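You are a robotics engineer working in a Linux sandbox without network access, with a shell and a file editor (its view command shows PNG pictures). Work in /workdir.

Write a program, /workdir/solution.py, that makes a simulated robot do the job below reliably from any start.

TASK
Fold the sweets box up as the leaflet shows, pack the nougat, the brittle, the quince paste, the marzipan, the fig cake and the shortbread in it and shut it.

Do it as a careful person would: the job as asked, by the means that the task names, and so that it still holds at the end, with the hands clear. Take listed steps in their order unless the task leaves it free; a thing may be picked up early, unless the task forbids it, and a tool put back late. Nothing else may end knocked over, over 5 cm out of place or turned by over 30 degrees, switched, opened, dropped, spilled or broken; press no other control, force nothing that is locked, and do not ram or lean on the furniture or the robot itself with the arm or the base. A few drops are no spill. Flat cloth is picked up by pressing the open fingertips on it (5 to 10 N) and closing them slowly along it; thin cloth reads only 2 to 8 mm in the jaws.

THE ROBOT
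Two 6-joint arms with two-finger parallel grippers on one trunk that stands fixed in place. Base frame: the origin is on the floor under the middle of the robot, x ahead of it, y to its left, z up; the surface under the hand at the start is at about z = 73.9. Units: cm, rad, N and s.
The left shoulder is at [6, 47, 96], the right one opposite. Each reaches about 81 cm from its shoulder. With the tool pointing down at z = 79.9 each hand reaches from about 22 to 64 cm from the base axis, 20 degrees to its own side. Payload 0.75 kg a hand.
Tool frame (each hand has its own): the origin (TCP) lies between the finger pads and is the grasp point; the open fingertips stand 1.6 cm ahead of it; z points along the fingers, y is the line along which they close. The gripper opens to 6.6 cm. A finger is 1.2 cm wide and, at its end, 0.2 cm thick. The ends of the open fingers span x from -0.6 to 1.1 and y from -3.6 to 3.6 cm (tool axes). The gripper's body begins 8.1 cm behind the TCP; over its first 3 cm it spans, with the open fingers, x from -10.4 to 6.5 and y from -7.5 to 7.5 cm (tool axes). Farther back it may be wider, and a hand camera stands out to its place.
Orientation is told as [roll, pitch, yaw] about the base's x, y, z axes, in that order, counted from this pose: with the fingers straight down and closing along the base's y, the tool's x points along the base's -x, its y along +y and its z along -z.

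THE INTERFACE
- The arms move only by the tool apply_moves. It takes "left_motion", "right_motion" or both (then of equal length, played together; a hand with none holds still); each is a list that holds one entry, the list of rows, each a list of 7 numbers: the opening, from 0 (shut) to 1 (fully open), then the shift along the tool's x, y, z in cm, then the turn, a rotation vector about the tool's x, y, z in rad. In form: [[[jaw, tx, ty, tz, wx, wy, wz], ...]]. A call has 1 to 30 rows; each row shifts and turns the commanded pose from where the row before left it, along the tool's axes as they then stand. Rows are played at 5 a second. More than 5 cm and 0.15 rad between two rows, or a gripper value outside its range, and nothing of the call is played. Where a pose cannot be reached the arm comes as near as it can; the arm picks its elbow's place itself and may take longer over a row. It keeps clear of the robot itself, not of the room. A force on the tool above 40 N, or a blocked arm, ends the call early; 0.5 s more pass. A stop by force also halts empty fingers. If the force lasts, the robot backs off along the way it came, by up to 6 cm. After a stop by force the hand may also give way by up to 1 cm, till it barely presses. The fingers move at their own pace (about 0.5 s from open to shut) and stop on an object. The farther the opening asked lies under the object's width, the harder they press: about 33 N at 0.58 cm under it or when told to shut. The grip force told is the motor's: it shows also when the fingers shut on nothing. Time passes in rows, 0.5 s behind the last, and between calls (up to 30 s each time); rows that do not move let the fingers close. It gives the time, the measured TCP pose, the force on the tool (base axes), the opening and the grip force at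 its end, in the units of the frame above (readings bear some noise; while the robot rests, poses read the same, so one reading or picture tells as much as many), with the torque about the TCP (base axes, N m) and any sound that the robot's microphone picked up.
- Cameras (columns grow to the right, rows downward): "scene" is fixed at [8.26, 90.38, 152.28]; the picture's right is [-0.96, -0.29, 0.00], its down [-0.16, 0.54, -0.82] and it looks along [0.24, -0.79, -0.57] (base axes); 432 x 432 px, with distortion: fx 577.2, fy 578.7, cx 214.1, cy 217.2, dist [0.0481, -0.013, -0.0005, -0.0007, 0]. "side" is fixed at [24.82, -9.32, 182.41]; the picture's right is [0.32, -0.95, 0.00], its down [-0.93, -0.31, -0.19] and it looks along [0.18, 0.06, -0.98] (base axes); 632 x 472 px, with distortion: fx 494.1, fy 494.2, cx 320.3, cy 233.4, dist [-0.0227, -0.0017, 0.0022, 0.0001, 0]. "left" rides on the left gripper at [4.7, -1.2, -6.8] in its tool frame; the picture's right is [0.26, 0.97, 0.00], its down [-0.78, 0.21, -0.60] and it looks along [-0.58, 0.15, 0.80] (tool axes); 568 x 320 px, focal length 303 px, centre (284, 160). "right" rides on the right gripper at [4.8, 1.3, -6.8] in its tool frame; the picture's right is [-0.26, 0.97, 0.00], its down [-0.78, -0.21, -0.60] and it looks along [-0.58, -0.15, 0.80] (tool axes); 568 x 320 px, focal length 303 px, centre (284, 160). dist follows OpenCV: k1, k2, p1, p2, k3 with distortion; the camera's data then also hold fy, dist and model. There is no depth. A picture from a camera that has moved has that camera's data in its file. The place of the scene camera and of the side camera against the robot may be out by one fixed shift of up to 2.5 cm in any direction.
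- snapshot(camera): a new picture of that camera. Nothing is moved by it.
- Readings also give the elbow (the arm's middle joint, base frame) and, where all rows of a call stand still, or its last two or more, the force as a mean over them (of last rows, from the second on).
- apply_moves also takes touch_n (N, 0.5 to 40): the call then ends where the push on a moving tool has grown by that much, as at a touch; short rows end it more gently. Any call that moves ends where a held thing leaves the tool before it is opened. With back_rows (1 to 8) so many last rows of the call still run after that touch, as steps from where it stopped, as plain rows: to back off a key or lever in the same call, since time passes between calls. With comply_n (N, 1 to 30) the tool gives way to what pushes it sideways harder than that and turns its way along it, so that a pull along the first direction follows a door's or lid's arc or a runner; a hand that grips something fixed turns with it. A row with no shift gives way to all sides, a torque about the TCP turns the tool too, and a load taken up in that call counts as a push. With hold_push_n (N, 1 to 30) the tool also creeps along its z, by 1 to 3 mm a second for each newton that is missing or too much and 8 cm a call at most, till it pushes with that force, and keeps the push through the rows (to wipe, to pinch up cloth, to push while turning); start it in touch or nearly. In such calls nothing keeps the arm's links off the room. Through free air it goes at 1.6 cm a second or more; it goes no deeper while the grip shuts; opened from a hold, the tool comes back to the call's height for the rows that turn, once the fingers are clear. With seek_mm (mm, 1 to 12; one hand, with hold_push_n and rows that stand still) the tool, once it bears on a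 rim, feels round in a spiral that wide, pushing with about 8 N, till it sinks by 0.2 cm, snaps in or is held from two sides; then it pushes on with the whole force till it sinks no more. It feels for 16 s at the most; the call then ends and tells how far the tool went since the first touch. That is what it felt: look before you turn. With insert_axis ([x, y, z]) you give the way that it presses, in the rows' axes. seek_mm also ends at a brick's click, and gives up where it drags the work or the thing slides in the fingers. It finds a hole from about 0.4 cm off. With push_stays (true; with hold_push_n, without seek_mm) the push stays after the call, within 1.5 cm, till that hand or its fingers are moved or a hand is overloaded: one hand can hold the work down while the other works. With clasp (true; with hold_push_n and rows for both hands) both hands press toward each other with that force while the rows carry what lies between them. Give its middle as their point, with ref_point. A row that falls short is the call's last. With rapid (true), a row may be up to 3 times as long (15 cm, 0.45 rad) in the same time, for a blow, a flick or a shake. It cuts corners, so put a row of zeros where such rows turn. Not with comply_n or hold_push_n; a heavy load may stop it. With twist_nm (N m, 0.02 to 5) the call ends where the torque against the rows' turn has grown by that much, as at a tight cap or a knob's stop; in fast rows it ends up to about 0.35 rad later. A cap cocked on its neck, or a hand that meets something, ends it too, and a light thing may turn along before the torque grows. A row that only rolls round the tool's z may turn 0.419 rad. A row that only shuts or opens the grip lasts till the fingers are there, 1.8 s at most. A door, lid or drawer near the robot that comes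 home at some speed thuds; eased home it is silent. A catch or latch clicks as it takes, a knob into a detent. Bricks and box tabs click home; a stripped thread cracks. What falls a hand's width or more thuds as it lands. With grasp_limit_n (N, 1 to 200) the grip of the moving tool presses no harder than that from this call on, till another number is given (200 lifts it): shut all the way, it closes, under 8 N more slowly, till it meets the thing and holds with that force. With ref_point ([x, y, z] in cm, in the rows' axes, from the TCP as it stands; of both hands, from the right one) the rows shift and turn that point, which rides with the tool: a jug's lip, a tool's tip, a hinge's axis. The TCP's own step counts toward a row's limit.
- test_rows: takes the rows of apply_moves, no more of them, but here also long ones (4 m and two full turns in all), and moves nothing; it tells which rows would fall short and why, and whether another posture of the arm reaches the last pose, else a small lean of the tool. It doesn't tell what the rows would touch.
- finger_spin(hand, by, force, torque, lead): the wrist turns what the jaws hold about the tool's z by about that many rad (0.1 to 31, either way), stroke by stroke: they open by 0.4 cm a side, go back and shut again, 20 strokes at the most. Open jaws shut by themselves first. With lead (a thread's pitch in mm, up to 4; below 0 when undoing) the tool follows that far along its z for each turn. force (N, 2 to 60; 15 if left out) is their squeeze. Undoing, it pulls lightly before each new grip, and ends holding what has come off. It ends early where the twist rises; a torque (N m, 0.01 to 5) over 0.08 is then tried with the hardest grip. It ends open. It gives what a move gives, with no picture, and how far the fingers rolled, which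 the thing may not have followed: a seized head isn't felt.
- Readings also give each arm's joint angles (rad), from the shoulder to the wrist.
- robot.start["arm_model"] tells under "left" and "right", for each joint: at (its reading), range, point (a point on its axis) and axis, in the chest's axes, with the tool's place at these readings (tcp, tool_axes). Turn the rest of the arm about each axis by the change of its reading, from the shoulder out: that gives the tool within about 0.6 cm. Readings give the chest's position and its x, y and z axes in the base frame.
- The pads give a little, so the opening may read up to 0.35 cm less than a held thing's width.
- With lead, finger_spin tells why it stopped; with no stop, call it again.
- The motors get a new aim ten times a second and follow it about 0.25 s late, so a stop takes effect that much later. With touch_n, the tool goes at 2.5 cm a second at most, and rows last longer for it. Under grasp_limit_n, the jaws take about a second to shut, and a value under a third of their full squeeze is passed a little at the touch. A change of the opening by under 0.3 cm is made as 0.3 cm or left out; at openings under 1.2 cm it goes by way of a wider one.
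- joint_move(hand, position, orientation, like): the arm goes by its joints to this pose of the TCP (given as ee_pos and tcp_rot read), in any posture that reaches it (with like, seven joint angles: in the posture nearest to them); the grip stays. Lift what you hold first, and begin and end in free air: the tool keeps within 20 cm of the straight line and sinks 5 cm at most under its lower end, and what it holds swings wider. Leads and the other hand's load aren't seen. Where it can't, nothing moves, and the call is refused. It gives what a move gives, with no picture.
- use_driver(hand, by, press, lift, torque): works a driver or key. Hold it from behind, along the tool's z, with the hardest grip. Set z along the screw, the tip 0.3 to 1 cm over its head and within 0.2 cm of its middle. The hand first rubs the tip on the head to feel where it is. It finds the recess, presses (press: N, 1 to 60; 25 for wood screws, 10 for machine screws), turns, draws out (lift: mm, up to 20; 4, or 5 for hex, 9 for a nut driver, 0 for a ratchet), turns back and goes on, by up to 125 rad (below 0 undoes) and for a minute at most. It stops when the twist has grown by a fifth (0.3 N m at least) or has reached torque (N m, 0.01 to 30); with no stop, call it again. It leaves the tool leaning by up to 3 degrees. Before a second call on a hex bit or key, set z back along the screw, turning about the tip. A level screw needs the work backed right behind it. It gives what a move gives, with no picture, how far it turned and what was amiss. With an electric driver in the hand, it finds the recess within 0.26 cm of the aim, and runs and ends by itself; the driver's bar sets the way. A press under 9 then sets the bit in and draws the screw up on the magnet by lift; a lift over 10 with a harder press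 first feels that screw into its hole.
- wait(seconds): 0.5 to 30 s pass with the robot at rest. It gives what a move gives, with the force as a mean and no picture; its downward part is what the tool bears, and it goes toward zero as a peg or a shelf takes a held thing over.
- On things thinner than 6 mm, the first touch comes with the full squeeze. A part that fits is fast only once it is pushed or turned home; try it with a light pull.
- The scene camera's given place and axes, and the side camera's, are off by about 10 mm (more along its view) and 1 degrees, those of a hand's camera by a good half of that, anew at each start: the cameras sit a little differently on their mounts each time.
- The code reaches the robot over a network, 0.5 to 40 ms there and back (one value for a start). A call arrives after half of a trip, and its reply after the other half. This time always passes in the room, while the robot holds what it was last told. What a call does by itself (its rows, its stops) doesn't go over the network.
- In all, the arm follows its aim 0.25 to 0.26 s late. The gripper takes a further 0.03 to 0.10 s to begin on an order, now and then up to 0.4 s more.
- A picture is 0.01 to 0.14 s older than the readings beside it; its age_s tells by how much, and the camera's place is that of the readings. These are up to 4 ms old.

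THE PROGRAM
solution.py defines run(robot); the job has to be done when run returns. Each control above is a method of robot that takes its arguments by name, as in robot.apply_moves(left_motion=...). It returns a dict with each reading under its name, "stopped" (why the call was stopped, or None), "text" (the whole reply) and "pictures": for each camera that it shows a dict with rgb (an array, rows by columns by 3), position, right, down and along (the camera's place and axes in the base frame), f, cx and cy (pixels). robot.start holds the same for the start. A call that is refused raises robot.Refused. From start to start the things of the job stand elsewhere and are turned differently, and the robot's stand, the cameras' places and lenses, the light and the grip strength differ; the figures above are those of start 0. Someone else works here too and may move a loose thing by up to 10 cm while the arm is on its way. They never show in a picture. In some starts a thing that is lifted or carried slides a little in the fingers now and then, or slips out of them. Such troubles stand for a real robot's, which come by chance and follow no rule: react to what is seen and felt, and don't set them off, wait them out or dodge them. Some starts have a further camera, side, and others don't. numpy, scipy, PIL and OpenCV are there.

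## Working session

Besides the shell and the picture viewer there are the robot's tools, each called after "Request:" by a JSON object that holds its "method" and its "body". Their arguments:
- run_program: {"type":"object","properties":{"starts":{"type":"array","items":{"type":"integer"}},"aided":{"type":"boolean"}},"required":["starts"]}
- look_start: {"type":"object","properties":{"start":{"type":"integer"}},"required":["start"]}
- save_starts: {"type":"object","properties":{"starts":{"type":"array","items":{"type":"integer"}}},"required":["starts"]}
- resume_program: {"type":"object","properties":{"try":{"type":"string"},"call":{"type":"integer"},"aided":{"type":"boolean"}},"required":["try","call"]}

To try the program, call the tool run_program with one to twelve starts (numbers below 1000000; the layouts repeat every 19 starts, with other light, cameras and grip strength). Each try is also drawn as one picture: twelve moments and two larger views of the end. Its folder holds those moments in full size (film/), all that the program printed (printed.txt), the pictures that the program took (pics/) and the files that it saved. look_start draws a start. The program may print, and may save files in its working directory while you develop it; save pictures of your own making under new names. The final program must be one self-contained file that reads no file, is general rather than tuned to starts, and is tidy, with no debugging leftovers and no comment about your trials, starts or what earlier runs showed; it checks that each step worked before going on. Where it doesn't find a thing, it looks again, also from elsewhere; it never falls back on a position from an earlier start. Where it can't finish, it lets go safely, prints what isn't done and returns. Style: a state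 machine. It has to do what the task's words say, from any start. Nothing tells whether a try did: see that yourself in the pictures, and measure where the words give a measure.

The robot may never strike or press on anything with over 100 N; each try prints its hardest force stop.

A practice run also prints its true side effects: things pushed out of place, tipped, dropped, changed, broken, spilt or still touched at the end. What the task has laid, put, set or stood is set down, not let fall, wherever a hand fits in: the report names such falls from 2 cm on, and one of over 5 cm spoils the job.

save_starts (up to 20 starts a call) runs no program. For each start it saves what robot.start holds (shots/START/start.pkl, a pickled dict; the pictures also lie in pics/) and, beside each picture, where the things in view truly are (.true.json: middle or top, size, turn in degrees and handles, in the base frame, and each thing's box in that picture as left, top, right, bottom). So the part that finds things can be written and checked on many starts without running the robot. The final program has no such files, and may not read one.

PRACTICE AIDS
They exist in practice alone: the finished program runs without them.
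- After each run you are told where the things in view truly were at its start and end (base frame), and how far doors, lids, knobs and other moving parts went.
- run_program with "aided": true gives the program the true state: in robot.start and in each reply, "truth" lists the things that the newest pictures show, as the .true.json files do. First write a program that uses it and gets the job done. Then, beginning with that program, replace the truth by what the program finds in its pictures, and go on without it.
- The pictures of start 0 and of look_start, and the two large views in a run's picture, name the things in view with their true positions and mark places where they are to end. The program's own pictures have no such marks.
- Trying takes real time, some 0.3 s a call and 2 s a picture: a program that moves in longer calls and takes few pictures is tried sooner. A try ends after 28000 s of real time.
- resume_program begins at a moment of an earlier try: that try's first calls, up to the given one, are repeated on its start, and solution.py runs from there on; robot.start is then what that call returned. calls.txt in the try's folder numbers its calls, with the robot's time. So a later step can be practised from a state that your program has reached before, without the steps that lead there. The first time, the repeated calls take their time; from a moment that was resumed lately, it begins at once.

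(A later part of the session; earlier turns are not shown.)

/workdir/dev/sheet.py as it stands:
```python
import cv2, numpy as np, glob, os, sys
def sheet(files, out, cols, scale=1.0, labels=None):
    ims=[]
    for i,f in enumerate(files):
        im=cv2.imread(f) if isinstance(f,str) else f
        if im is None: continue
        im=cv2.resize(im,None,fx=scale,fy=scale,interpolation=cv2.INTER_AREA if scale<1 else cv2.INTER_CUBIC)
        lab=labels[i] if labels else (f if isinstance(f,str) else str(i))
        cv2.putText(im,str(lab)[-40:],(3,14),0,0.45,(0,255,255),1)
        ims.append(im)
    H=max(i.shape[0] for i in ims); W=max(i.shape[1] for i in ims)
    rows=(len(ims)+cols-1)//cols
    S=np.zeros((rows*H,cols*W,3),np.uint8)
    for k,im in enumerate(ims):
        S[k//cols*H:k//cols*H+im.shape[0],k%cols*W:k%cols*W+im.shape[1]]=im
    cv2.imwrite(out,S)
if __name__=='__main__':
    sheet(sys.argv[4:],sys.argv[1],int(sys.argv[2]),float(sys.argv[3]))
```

View /workdir/view/a.png

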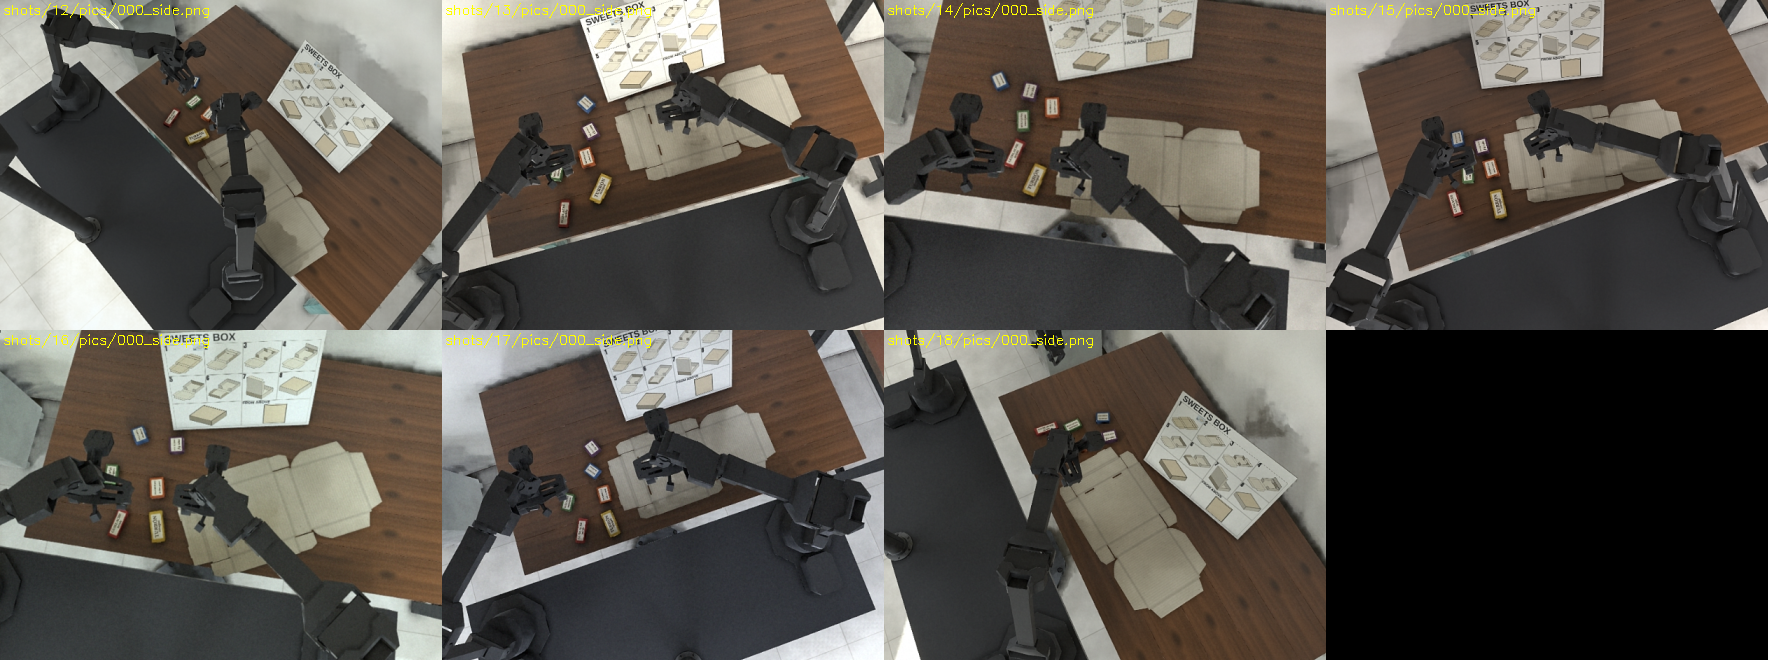

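View /workdir/view/b.png

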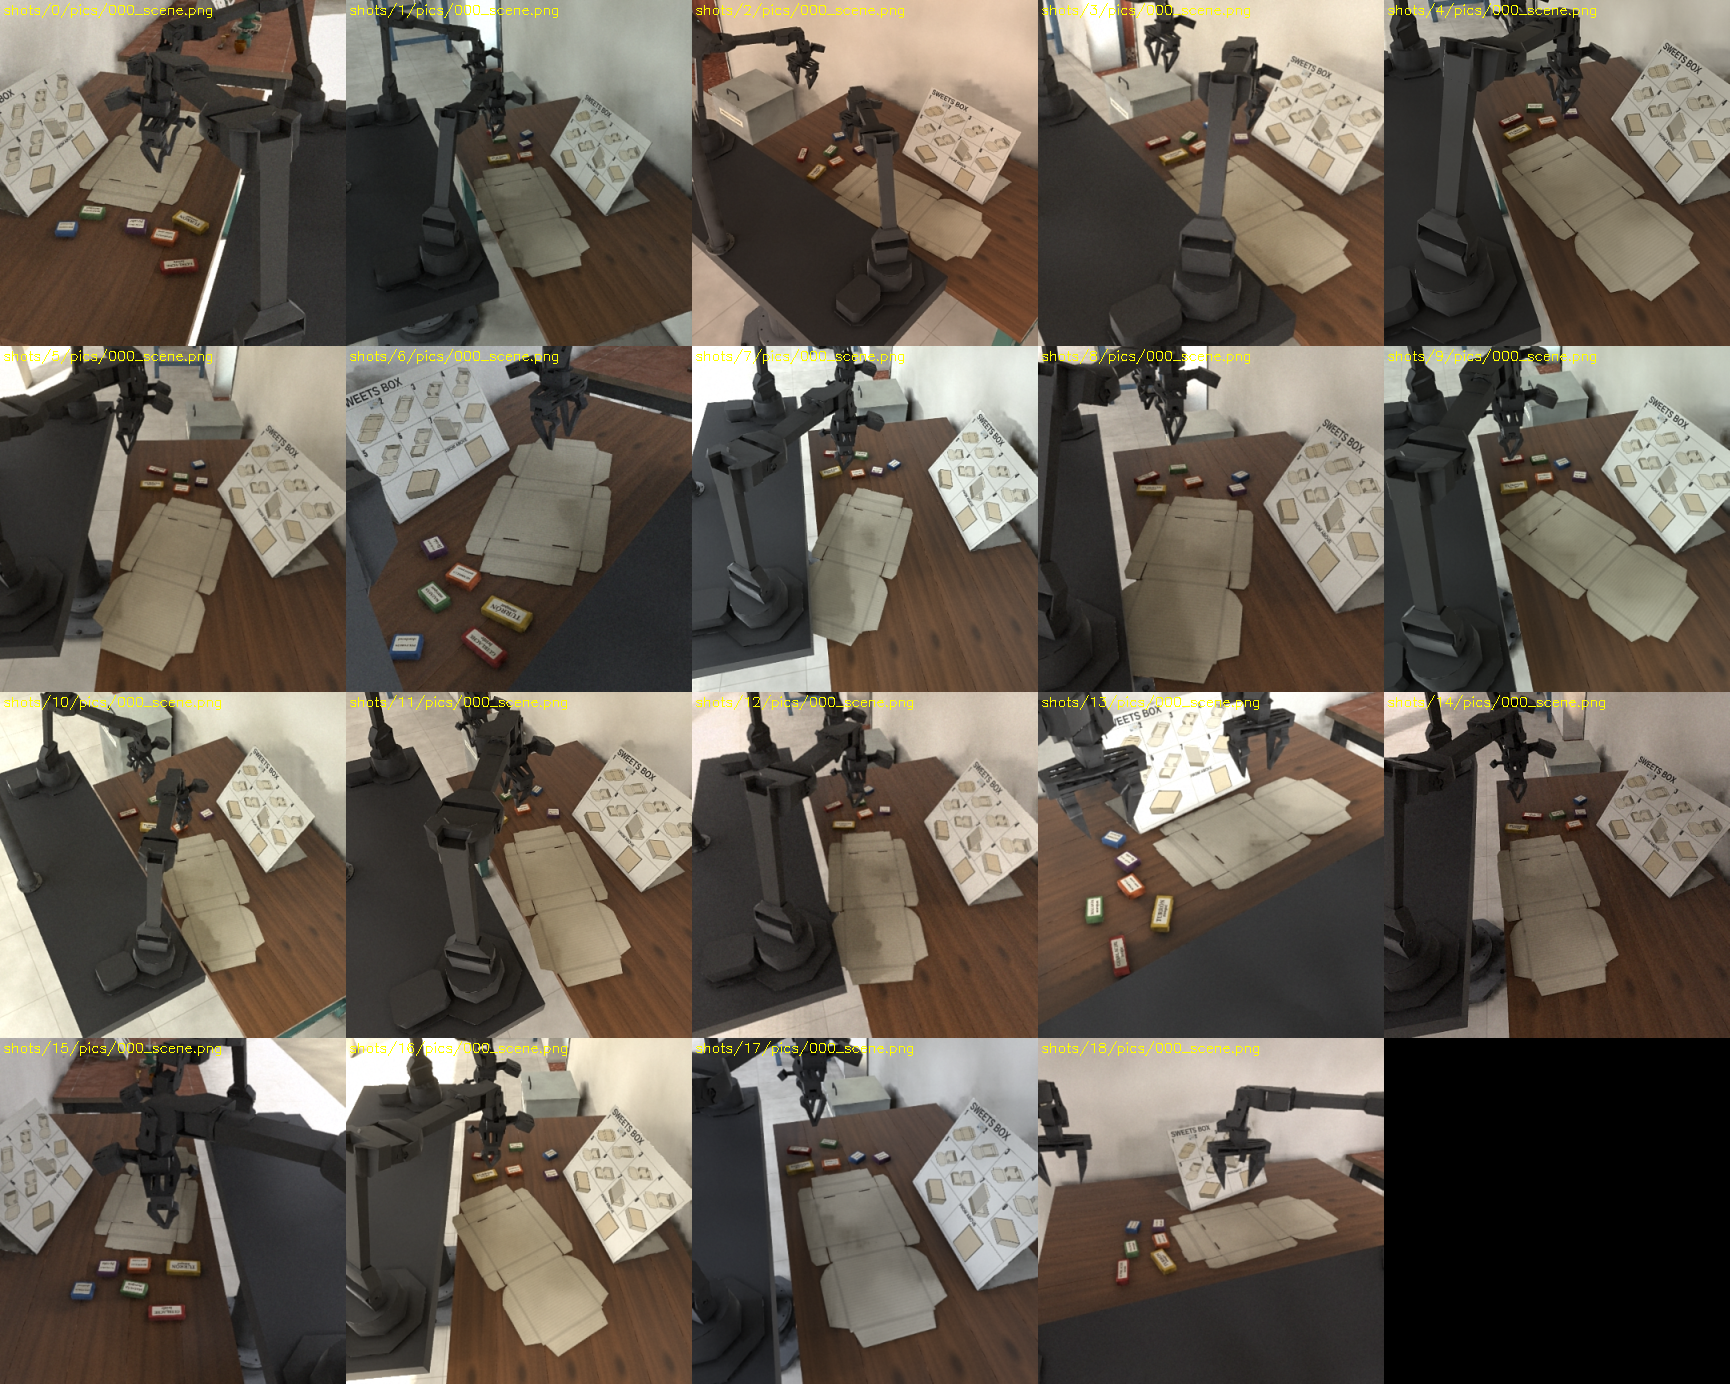

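```bash
cd /workdir; cat > solution.py <<'E'
import numpy as np, os, sys, time, pickle
from scipy.spatial.transform import Rotation as Rot
R0=np.diag([-1.,1,-1])
def Rof(rpy): return Rot.from_euler('xyz',rpy).as_matrix()@R0
def run(robot):
    print(os.getcwd(), os.listdir('.'), os.path.exists('/workdir/dev'), [a for a in dir(robot) if not a.startswith('_')])
    s=robot.start
    cmd={h:[np.array(s[h+'_ee_pos']),Rof(s[h+'_tcp_rot'])] for h in('left','right')}
    def go(h,p,R,jaw=1,step=3,**k):
        p0,Ra=cmd[h]; p=np.array(p,float)
        w=Rot.from_matrix(Ra.T@R).as_rotvec()
        n=int(max(1,np.ceil(np.linalg.norm(p-p0)/step),np.ceil(np.linalg.norm(w)/0.14)))
        rows=[];Rc=Ra
        for i in range(n):
            rows.append([jaw,*(Rc.T@(p-p0)/n),*(w/n)]); Rc=Rc@Rot.from_rotvec(w/n).as_matrix()
        t=time.time()
        r=robot.apply_moves(**{h+'_motion':[[[float(x) for x in q] for q in rows]]},**k)
        cmd[h]=[p,R]
        print(h,n,'cmd',p,'got',r[h+'_ee_pos'],np.round(Rot.from_matrix(Rof(r[h+'_tcp_rot'])@R.T).as_rotvec(),3),r[h+'_force'],r['stopped'],list(r['pictures']),r['time_s'],round(time.time()-t,2))
        return r
    r=go('right',[48,-20,100],Rof([0,-0.5,0])); print(r['text']); print(r.keys())
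    r=robot.snapshot(camera='right'); print(r['text'])
    r=go('right',[58,-20,92],Rof([0,-0.4,0]));robot.snapshot(camera='right')
    r=go('right',[62,-10,100],Rof([0,-0.5,0]));robot.snapshot(camera='right')
    r=go('right',[62,-25,100],Rof([0,-0.5,0]));robot.snapshot(camera='right')
    r=go('right',[45,-20,100],Rof([0,0.4,0]));robot.snapshot(camera='right')
    r=go('right',[45,-45,100],Rof([0,0.4,0]));r=robot.snapshot(camera='right')
    print(r['truth'])
    r=go('right',[40,-10,90],Rof([0,0,0]),jaw=0.5)
    r=go('left',[40,15,90],Rof([-0.5,0,-1.57]));r=robot.snapshot(camera='left')
    r=go('right',[40,-10,90],Rof([0,0,1.57]),jaw=0.5);r=robot.snapshot(camera='left');r=robot.snapshot(camera='right')
    print(robot.test_rows(left_motion=[[[1,0,0,50,0,0,0]]])['text'])
    robot.snapshot(camera='side');robot.snapshot(camera='scene')
E
```

```text
(no output)
```

Request:
{"method": "run_program", "body": {"starts": [0], "aided": true}}

```text
start 0: the program ran to its end; ended at 20 s after 21 calls; force stops 0; side effects: none; picture: runs/002_start0/film.png
truly, at the start (base frame, cm): sweets box middle [49.6, -19.9, 74.0], turned 180.0 degrees; nougat middle [29.1, 2.4, 74.8], turned -20.0 degrees; sweets box inside top [49.6, -20.1, 74.2], turned 180.0 degrees; brittle middle [27.6, 17.9, 74.8], turned 23.0 degrees; quince paste middle [33.7, 9.6, 74.8], turned 2.0 degrees; marzipan middle [54.8, 5.8, 74.8], turned 9.0 degrees; fig cake middle [41.9, 7.6, 74.8], turned 12.0 degrees; shortbread middle [58.4, 13.4, 74.8], turned 16.0 degrees; sweets box right side middle [37.0, -19.8, 74.0], turned to 0.0 degrees (shut 90.0, open 0.0); sweets box right front ear middle [37.1, -7.1, 74.0], turned to -0.0 degrees (shut 90.0, open 0.0);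 sweets box front wall middle [49.7, -7.3, 74.0], turned to -0.0 degrees (shut 90.0, open 0.0); sweets box wall top middle [49.7, -4.5, 74.0], turned to -0.0 degrees (shut 90.0, open 0.0); sweets box right back ear middle [36.9, -32.4, 74.0], turned to 0.0 degrees (shut 90.0, open 0.0); sweets box inner wall middle [49.7, -1.8, 74.0], turned to 0.0 degrees (shut 90.0, open 0.0); sweets box back wall middle [49.5, -32.5, 74.0], turned to -0.0 degrees (shut 90.0, open 0.0); sweets box left side middle [62.2, -20.0, 74.0], turned to 0.0 degrees (shut 90.0, open 0.0)
truly, at the end (base frame, cm): sweets box middle [49.6, -19.9, 74.0], turned 180.0 degrees; nougat middle [29.1, 2.4, 74.8], turned -20.0 degrees; sweets box inside top [49.6, -20.1, 74.2], turned 180.0 degrees; brittle middle [27.6, 17.9, 74.8], turned 23.0 degrees; quince paste middle [33.7, 9.6, 74.8], turned 2.0 degrees; marzipan middle [54.8, 5.8, 74.8], turned 9.0 degrees; fig cake middle [41.9, 7.6, 74.8], turned 12.0 degrees; shortbread middle [58.4, 13.4, 74.8], turned 16.0 degrees; sweets box right front ear middle [37.1, -7.1, 74.0], turned to -0.0 degrees (shut 90.0, open 0.0); sweets box right side middle [37.0, -19.8, 74.0], turned to 0.0 degrees (shut 90.0, open 0.0); sweets box front wall middle [49.7, -7.3, 74.0], turned to -0.0 degrees (shut 90.0, open 0.0); sweets box wall top middle [49.7, -4.5, 74.0], turned to -0.0 degrees (shut 90.0, open 0.0); sweets box inner wall middle [49.7, -1.8, 74.0], turned to 0.0 degrees (shut 90.0, open 0.0); sweets box right back ear middle [36.9, -32.4, 74.0], turned to 0.0 degrees (shut 90.0, open 0.0); sweets box back wall middle [49.5, -32.5, 74.0], turned to -0.0 degrees (shut 90.0, open 0.0); sweets box left front ear middle [62.3, -7.2, 74.0], turned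 to -0.0 degrees (shut 90.0, open 0.0)
truly, parts that move: sweets box right side turns from 90 (shut) to 0 (open) degrees: 0 at the start, 0 to 0 on the way, 0 at the end; sweets box right front ear turns from 90 (shut) to 0 (open) degrees: -0 at the start, -0 to -0 on the way, -0 at the end; sweets box front wall turns from 90 (shut) to 0 (open) degrees: -0 at the start, -0 to -0 on the way, -0 at the end; sweets box wall top turns from 90 (shut) to 0 (open) degrees: -0 at the start, -0 to -0 on the way, -0 at the end; sweets box right back ear turns from 90 (shut) to 0 (open) degrees: 0 at the start, 0 to 0 on the way, 0 at the end; sweets box inner wall turns from 90 (shut) to 0 (open) degrees: 0 at the start, 0 to 0 on the way, 0 at the end; sweets box back wall turns from 90 (shut) to 0 (open) degrees: -0 at the start, -0 to -0 on the way, -0 at the end; sweets box left side turns from 90 (shut) to 0 (open) degrees: 0 at the start, 0 to 0 on the way, 0 at the end
: [54.8, 5.8, 74.8], 'size': [6.2, 3.6, 1.9], 'yaw': 9.0, 'tilt': 0, 'foot_top_z': [73.9, 75.8]}, {'name': 'fig cake', 'centre': [41.9, 7.6, 74.8], 'size': [5.2, 4.4, 1.9], 'yaw': 12.0, 'tilt': 0, 'foot_top_z': [73.9, 75.8]}, {'name': 'shortbread', 'centre': [58.4, 13.4, 74.8], 'size': [5.0, 4.0, 1.9], 'yaw': 16.0, 'tilt': 0, 'foot_top_z': [73.9, 75.8]}, {'name': 'sweets box lid', 'centre': [49.5, -44.6, 74.0], 'moves': 'turns', 'axis': [-1.0, 0.0, 0.0], 'pivot': [49.5, -35.0, 74.0], 'now': 0.0, 'shut_open': [90.0, 0.0]}, {'name': 'sweets box right lid wing', 'centre': [37.9, -44.9, 74.0], 'handles': [[36.5, -46.0, 74.0]], 'moves': 'turns', 'axis': [0.0, 1.0, 0.0], 'pivot': [39.8, -44.6, 74.0], 'now': 0.0, 'shut_open': [90.0, 0.0]}, {'name': 'sweets box lid flap', 'centre': [49.4, -56.3, 74.0], 'handles':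 [[49.4, -57.6, 74.0]], 'moves': 'turns', 'axis': [-1.0, 0.0, 0.0], 'pivot': [49.4, -54.3, 74.0], 'now': 0.0, 'shut_open': [90.0, 0.0]}, {'name': 'sweets box back wall', 'centre': [49.5, -32.5, 74.0], 'moves': 'turns', 'axis': [-1.0, 0.0, 0.0], 'pivot': [49.6, -30.1, 74.0], 'now': -0.0, 'shut_open': [90.0, 0.0]}, {'name': 'sweets box right back ear', 'centre': [36.9, -32.4, 74.0], 'handles': [[37.4, -34.5, 74.0]], 'moves': 'turns', 'axis': [-1.0, 0.0, 0.0], 'pivot': [36.9, -29.7, 74.0], 'now': 0.0, 'shut_open': [90.0, 0.0]}, {'name': 'sweets box left lid wing', 'centre': [61.1, -45.0, 74.0], 'handles': [[62.5, -46.1, 74.0]], 'moves': 'turns', 'axis': [0.0, -1.0, 0.0], 'pivot': [59.2, -44.7, 74.0], 'now': 0.0, 'shut_open': [90.0, 0.0]}, {'name': 'sweets box left back ear', 'centre': [62.1, -32.5, 74.0], 'handles': [[61.1, -34.6, 74.0]], 'moves': 'turns', 'axis': [-1.0, 0.0, 0.0], 'pivot': [62.2, -29.8, 74.0], 'now': 0.0, 'shut_open': [90.0, 0.0]}, {'name': 'sweets box right front ear', 'centre': [37.1, -7.1, 74.0], 'handles': [[37.5, -4.8, 74.0]], 'moves': 'turns', 'axis': [1.0, 0.0, 0.0], 'pivot': [37.0, -10.0, 74.0], 'now': -0.0, 'shut_open': [90.0, 0.0]}]
right 13 cmd [ 40. -10.  90.] got [38.37, -12.9, 88.64] [-0.004  0.03   0.005] [-3.9, -3.6, -0.5] None [] 13.7 4.43
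left 12 cmd [40. 15. 90.] got [39.88, 14.87, 90.31] [-0.002  0.003  0.003] [-5.3, 3.2, -1.1] None [] 16.9 3.96
right 12 cmd [ 40. -10.  90.] got [38.62, -12.73, 88.65] [ 0.     0.026 -0.005] [-4.4, -3.7, -0.7] None [] 19.8 4.04
left hand would fall short: row 1 (row 1: joint 2 at its end (1 is at the shoulder); short by 9.5 cm and 0.0 rad; no clear posture reaches the last pose from here)
```

```bash
cd /workdir; ls runs/* runs/002_start0/pics; cut -c1-330 runs/002_start0/printed.txt; cat runs/002_start0/calls.txt | cut -c1-200; python3 dev/sheet.py view/a.png 3 1 runs/002_start0/pics/*.png
```

```text
runs/002_start0:
calls.txt
film
film.png
pics
printed.txt
solution.py

runs/002_start0/pics:
000_left.json
000_left.png
000_right.json
000_right.png
000_scene.json
000_scene.png
000_side.json
000_side.png
002_right.json
002_right.png
004_right.json
004_right.png
006_right.json
006_right.png
009_right.json
009_right.png
011_right.json
011_right.png
013_right.json
013_right.png
017_left.json
017_left.png
020_left.json
020_left.png
021_right.json
021_right.png
023_side.json
023_side.png
024_scene.json
024_scene.png
/workdir/runs/002_start0 ['.link', 'solution.py', 'printed.txt', 'pics'] True ['Refused', 'start']
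right 4 cmd [ 48. -20. 100.] got [47.85, -19.77, 99.38] [-0.006  0.02  -0.003] [5.1, 4.0, 0.2] None [] 1.4 2.2
time_s: 1.4
left_ee_pos: [32.04, 14.93, 101.85]
left_tcp_rot: [0.012, 0.008, -0.002]
left_force: [0.6, 0.1, 0.8]
left_torque: [-0.04, 0.04, -0.05]
left_opening: 6.61
left_finger_force: 0.1
left_joint angles: [0.888, 0.195, 0.0, 1.456, 0.0, 1.504, 0.887]
left_elbow: [13.4, 37.9, 124.3]
right_ee_pos: [47.85, -19.77, 99.38]
right_tcp_rot: [-0.007, -0.48, 0.0]
right_force: [5.1, 4.0, 0.2]
right_torque: [-0.03, 0.11, -0.03]
right_opening: 6.61
right_finger_force: 0.1
right_joint angles: [0.698, 0.253, 0.0, 1.534, -0.363, 1.009, 0.84]
right_elbow: [16.21, -38.5, 123.5]
right joints allow a turn about the tool's z of: [2.094, -3.84]
chest position: [0.02, 0.0, 95.99]
chest axes: [[1.0, 0.0, 0.0], [0.0, 1.0, 0.0], [0.0, 0.0, 1.0]]
dict_keys(['stopped', 'text', 'time_s', 'left_ee_pos', 'left_tcp_rot', 'left_force', 'left_torque', 'left_opening', 'left_finger_force', 'left_joint angles', 'left_elbow', 'right_ee_pos', 'right_tcp_rot', 'right_force', 'right_torque', 'right_opening', 'right_finger_force', 'right_joint angles', 'right_elbow', "right joints allo
taken
right 5 cmd [ 58. -20.  92.] got [57.83, -20.01, 92.19] [ 0.004 -0.003 -0.   ] [-6.3, -3.7, -0.5] None [] 3.0 2.6
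right 5 cmd [ 62. -10. 100.] got [60.94, -12.72, 98.32] [0.008 0.024 0.   ] [-3.7, -3.4, 0.1] None [] 4.5 1.52
right 5 cmd [ 62. -25. 100.] got [61.23, -27.7, 96.88] [-0.002  0.043 -0.006] [9.0, 3.8, 0.8] None [] 6.2 2.36
right 7 cmd [ 45. -20. 100.] got [43.94, -22.56, 98.46] [0.005 0.021 0.003] [-6.9, -3.9, -1.2] None [] 8.2 2.09
right 9 cmd [ 45. -45. 100.] got [44.07, -47.57, 97.56] [ 0.016  0.045 -0.004] [7.6, 0.0, 0.3] None [] 10.5 3.23
[{'name': 'sweets box', 'centre': [49.6, -19.9, 74.0], 'size': [20.3, 20.3, 0.3], 'yaw': 180.0, 'tilt': 0, 'foot_top_z': [73.9, 74.2]}, {'name': 'nougat', 'centre': [29.1, 2.4, 74.8], 'size': [9.0, 3.8, 1.8], 'yaw': -20.0, 'tilt': 0, 'foot_top_z': [73.9, 75.7]}, {'name': 'sweets box inside', 'top': [49.6, -20.1, 74.2], 'size': [
right 13 cmd [ 40. -10.  90.] got [38.37, -12.9, 88.64] [-0.004  0.03   0.005] [-3.9, -3.6, -0.5] None [] 13.7 4.43
left 12 cmd [40. 15. 90.] got [39.88, 14.87, 90.31] [-0.002  0.003  0.003] [-5.3, 3.2, -1.1] None [] 16.9 3.96
right 12 cmd [ 40. -10.  90.] got [38.62, -12.73, 88.65] [ 0.     0.026 -0.005] [-4.4, -3.7, -0.7] None [] 19.8 4.04
left hand would fall short: row 1 (row 1: joint 2 at its end (1 is at the shoulder); short by 9.5 cm and 0.0 rad; no clear posture reaches the last pose from here)
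1 1.4 s apply_moves
2 1.4 s snapshot
3 3.0 s apply_moves
4 3.1 s snapshot
5 4.5 s apply_moves
6 4.5 s snapshot
7 6.2 s apply_moves
8 6.2 s snapshot
9 8.2 s apply_moves
10 8.2 s snapshot
11 10.5 s apply_moves
12 10.6 s snapshot
13 13.7 s apply_moves
14 16.9 s apply_moves
15 16.9 s snapshot
16 19.8 s apply_moves
17 19.8 s snapshot
18 19.9 s snapshot
19 19.9 s test_rows
20 19.9 s snapshot
21 20.0 s snapshot
```

View /workdir/view/a.png

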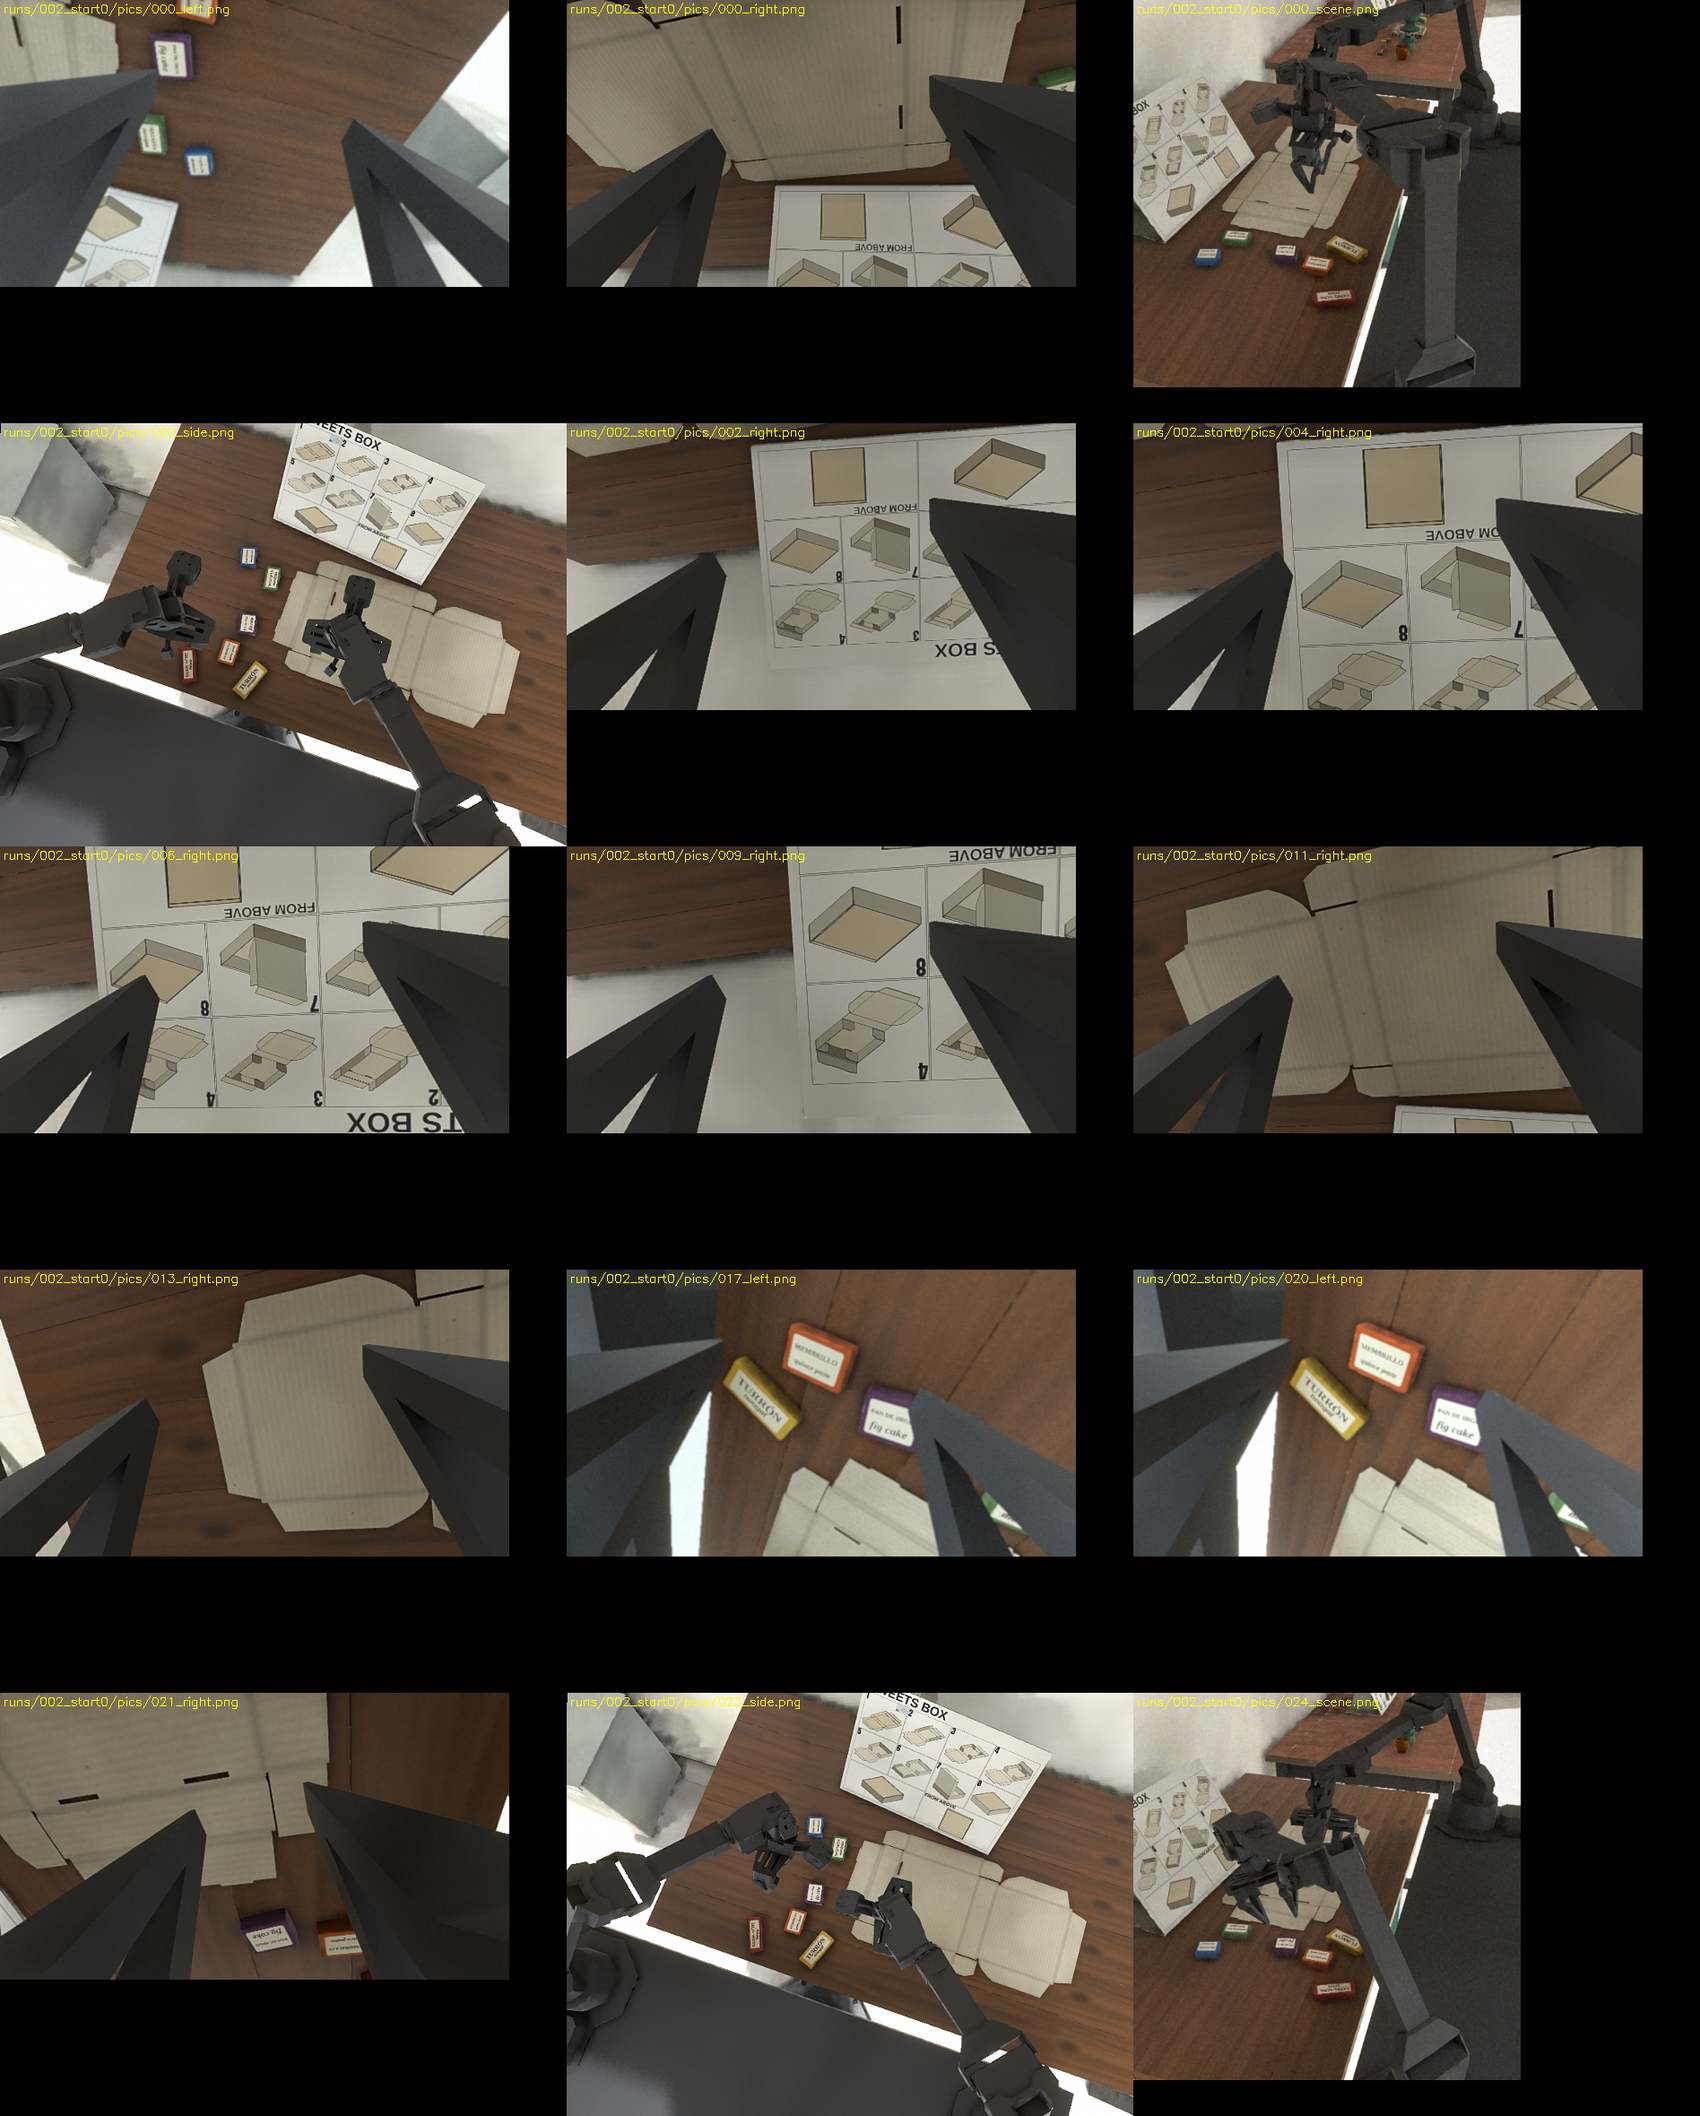

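```bash
cd /workdir; python3 - <<'E'
import cv2,numpy as np
P='runs/002_start0/pics/'
a=cv2.imread(P+'006_right.png')[::-1,::-1][20:320,130:480]
b=cv2.imread(P+'004_right.png')[::-1,::-1][20:320,80:430]
cv2.imwrite('view/a.png',cv2.resize(np.hstack([a,b]),None,fx=2.4,fy=2.4,interpolation=cv2.INTER_CUBIC))
E
```

```text
(no output)
```

View /workdir/view/a.png

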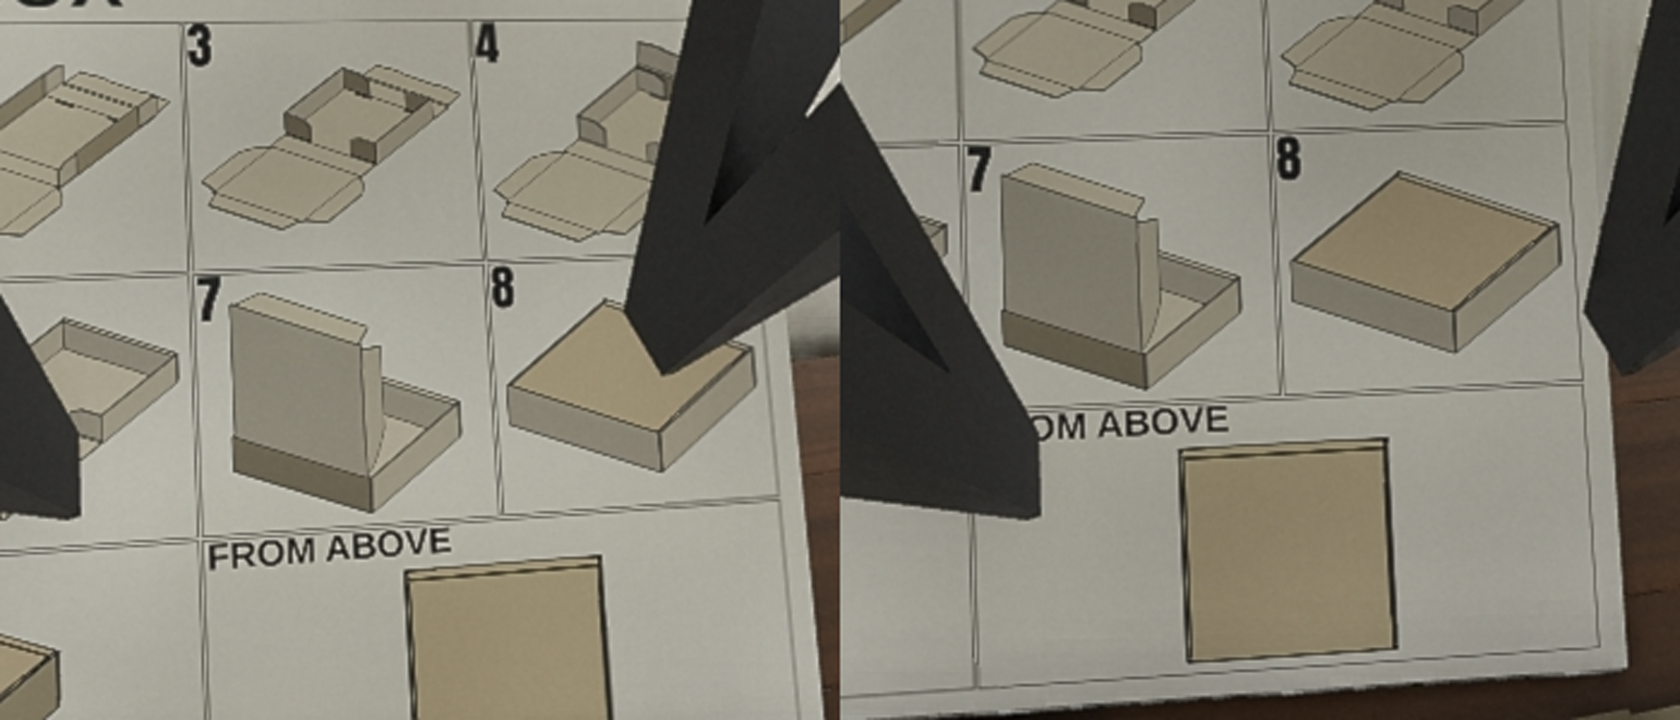

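```bash
cd /workdir; cat > dev/camlib.py <<'E'
import numpy as np, cv2, json, pickle
def loadpic(png):
    d=json.load(open(png[:-4]+'.json'))
    d={k:(np.array(v,float) if isinstance(v,list) else v) for k,v in d.items()}
    d['rgb']=cv2.imread(png)[:,:,::-1].copy()
    return d
def project(pic,P):
    P=np.asarray(P,float)
    R=np.array([pic['right'],pic['down'],pic['along']])
    q=(P-pic['position'])@R.T
    x=q[...,0]/q[...,2]; y=q[...,1]/q[...,2]
    if 'dist' in pic:
        k1,k2,p1,p2,k3=pic['dist']; r2=x*x+y*y
        s=1+k1*r2+k2*r2*r2+k3*r2**3
        x,y=x*s+2*p1*x*y+p2*(r2+2*x*x), y*s+p1*(r2+2*y*y)+2*p2*x*y
    return np.stack([pic['f']*x+pic['cx'],pic.get('fy',pic['f'])*y+pic['cy']],-1)
def topview(pic,x0,x1,y0,y1,z,ppc):
    """image: up = +x, left = +y"""
    X,Y=np.meshgrid(np.arange(x1,x0,-1/ppc),np.arange(y1,y0,-1/ppc),indexing='ij')
    uv=project(pic,np.stack([X,Y,np.full_like(X,z)],-1)).astype(np.float32)
    return cv2.remap(pic['rgb'],uv[...,0],uv[...,1],cv2.INTER_CUBIC)
E
python3 - <<'E'
import sys; sys.path.insert(0,'/workdir/dev')
from camlib import *
P='/workdir/runs/002_start0/pics/'
ims=[topview(loadpic(P+f),30,70,-62,5,74.2,13) for f in ('023_side.png','011_right.png','013_right.png','021_right.png')]
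for im in ims:
    for x in range(30,71,10): cv2.line(im,(0,(70-x)*13),(900,(70-x)*13),(0,255,0),1)
    for y in range(-60,5,10): cv2.line(im,((5-y)*13,0),((5-y)*13,900),(0,255,0),1)
cv2.imwrite('/workdir/view/a.png',np.vstack([np.hstack(ims[:2]),np.hstack(ims[2:])])[:,:,::-1])
E
```

```text
(no output)
```

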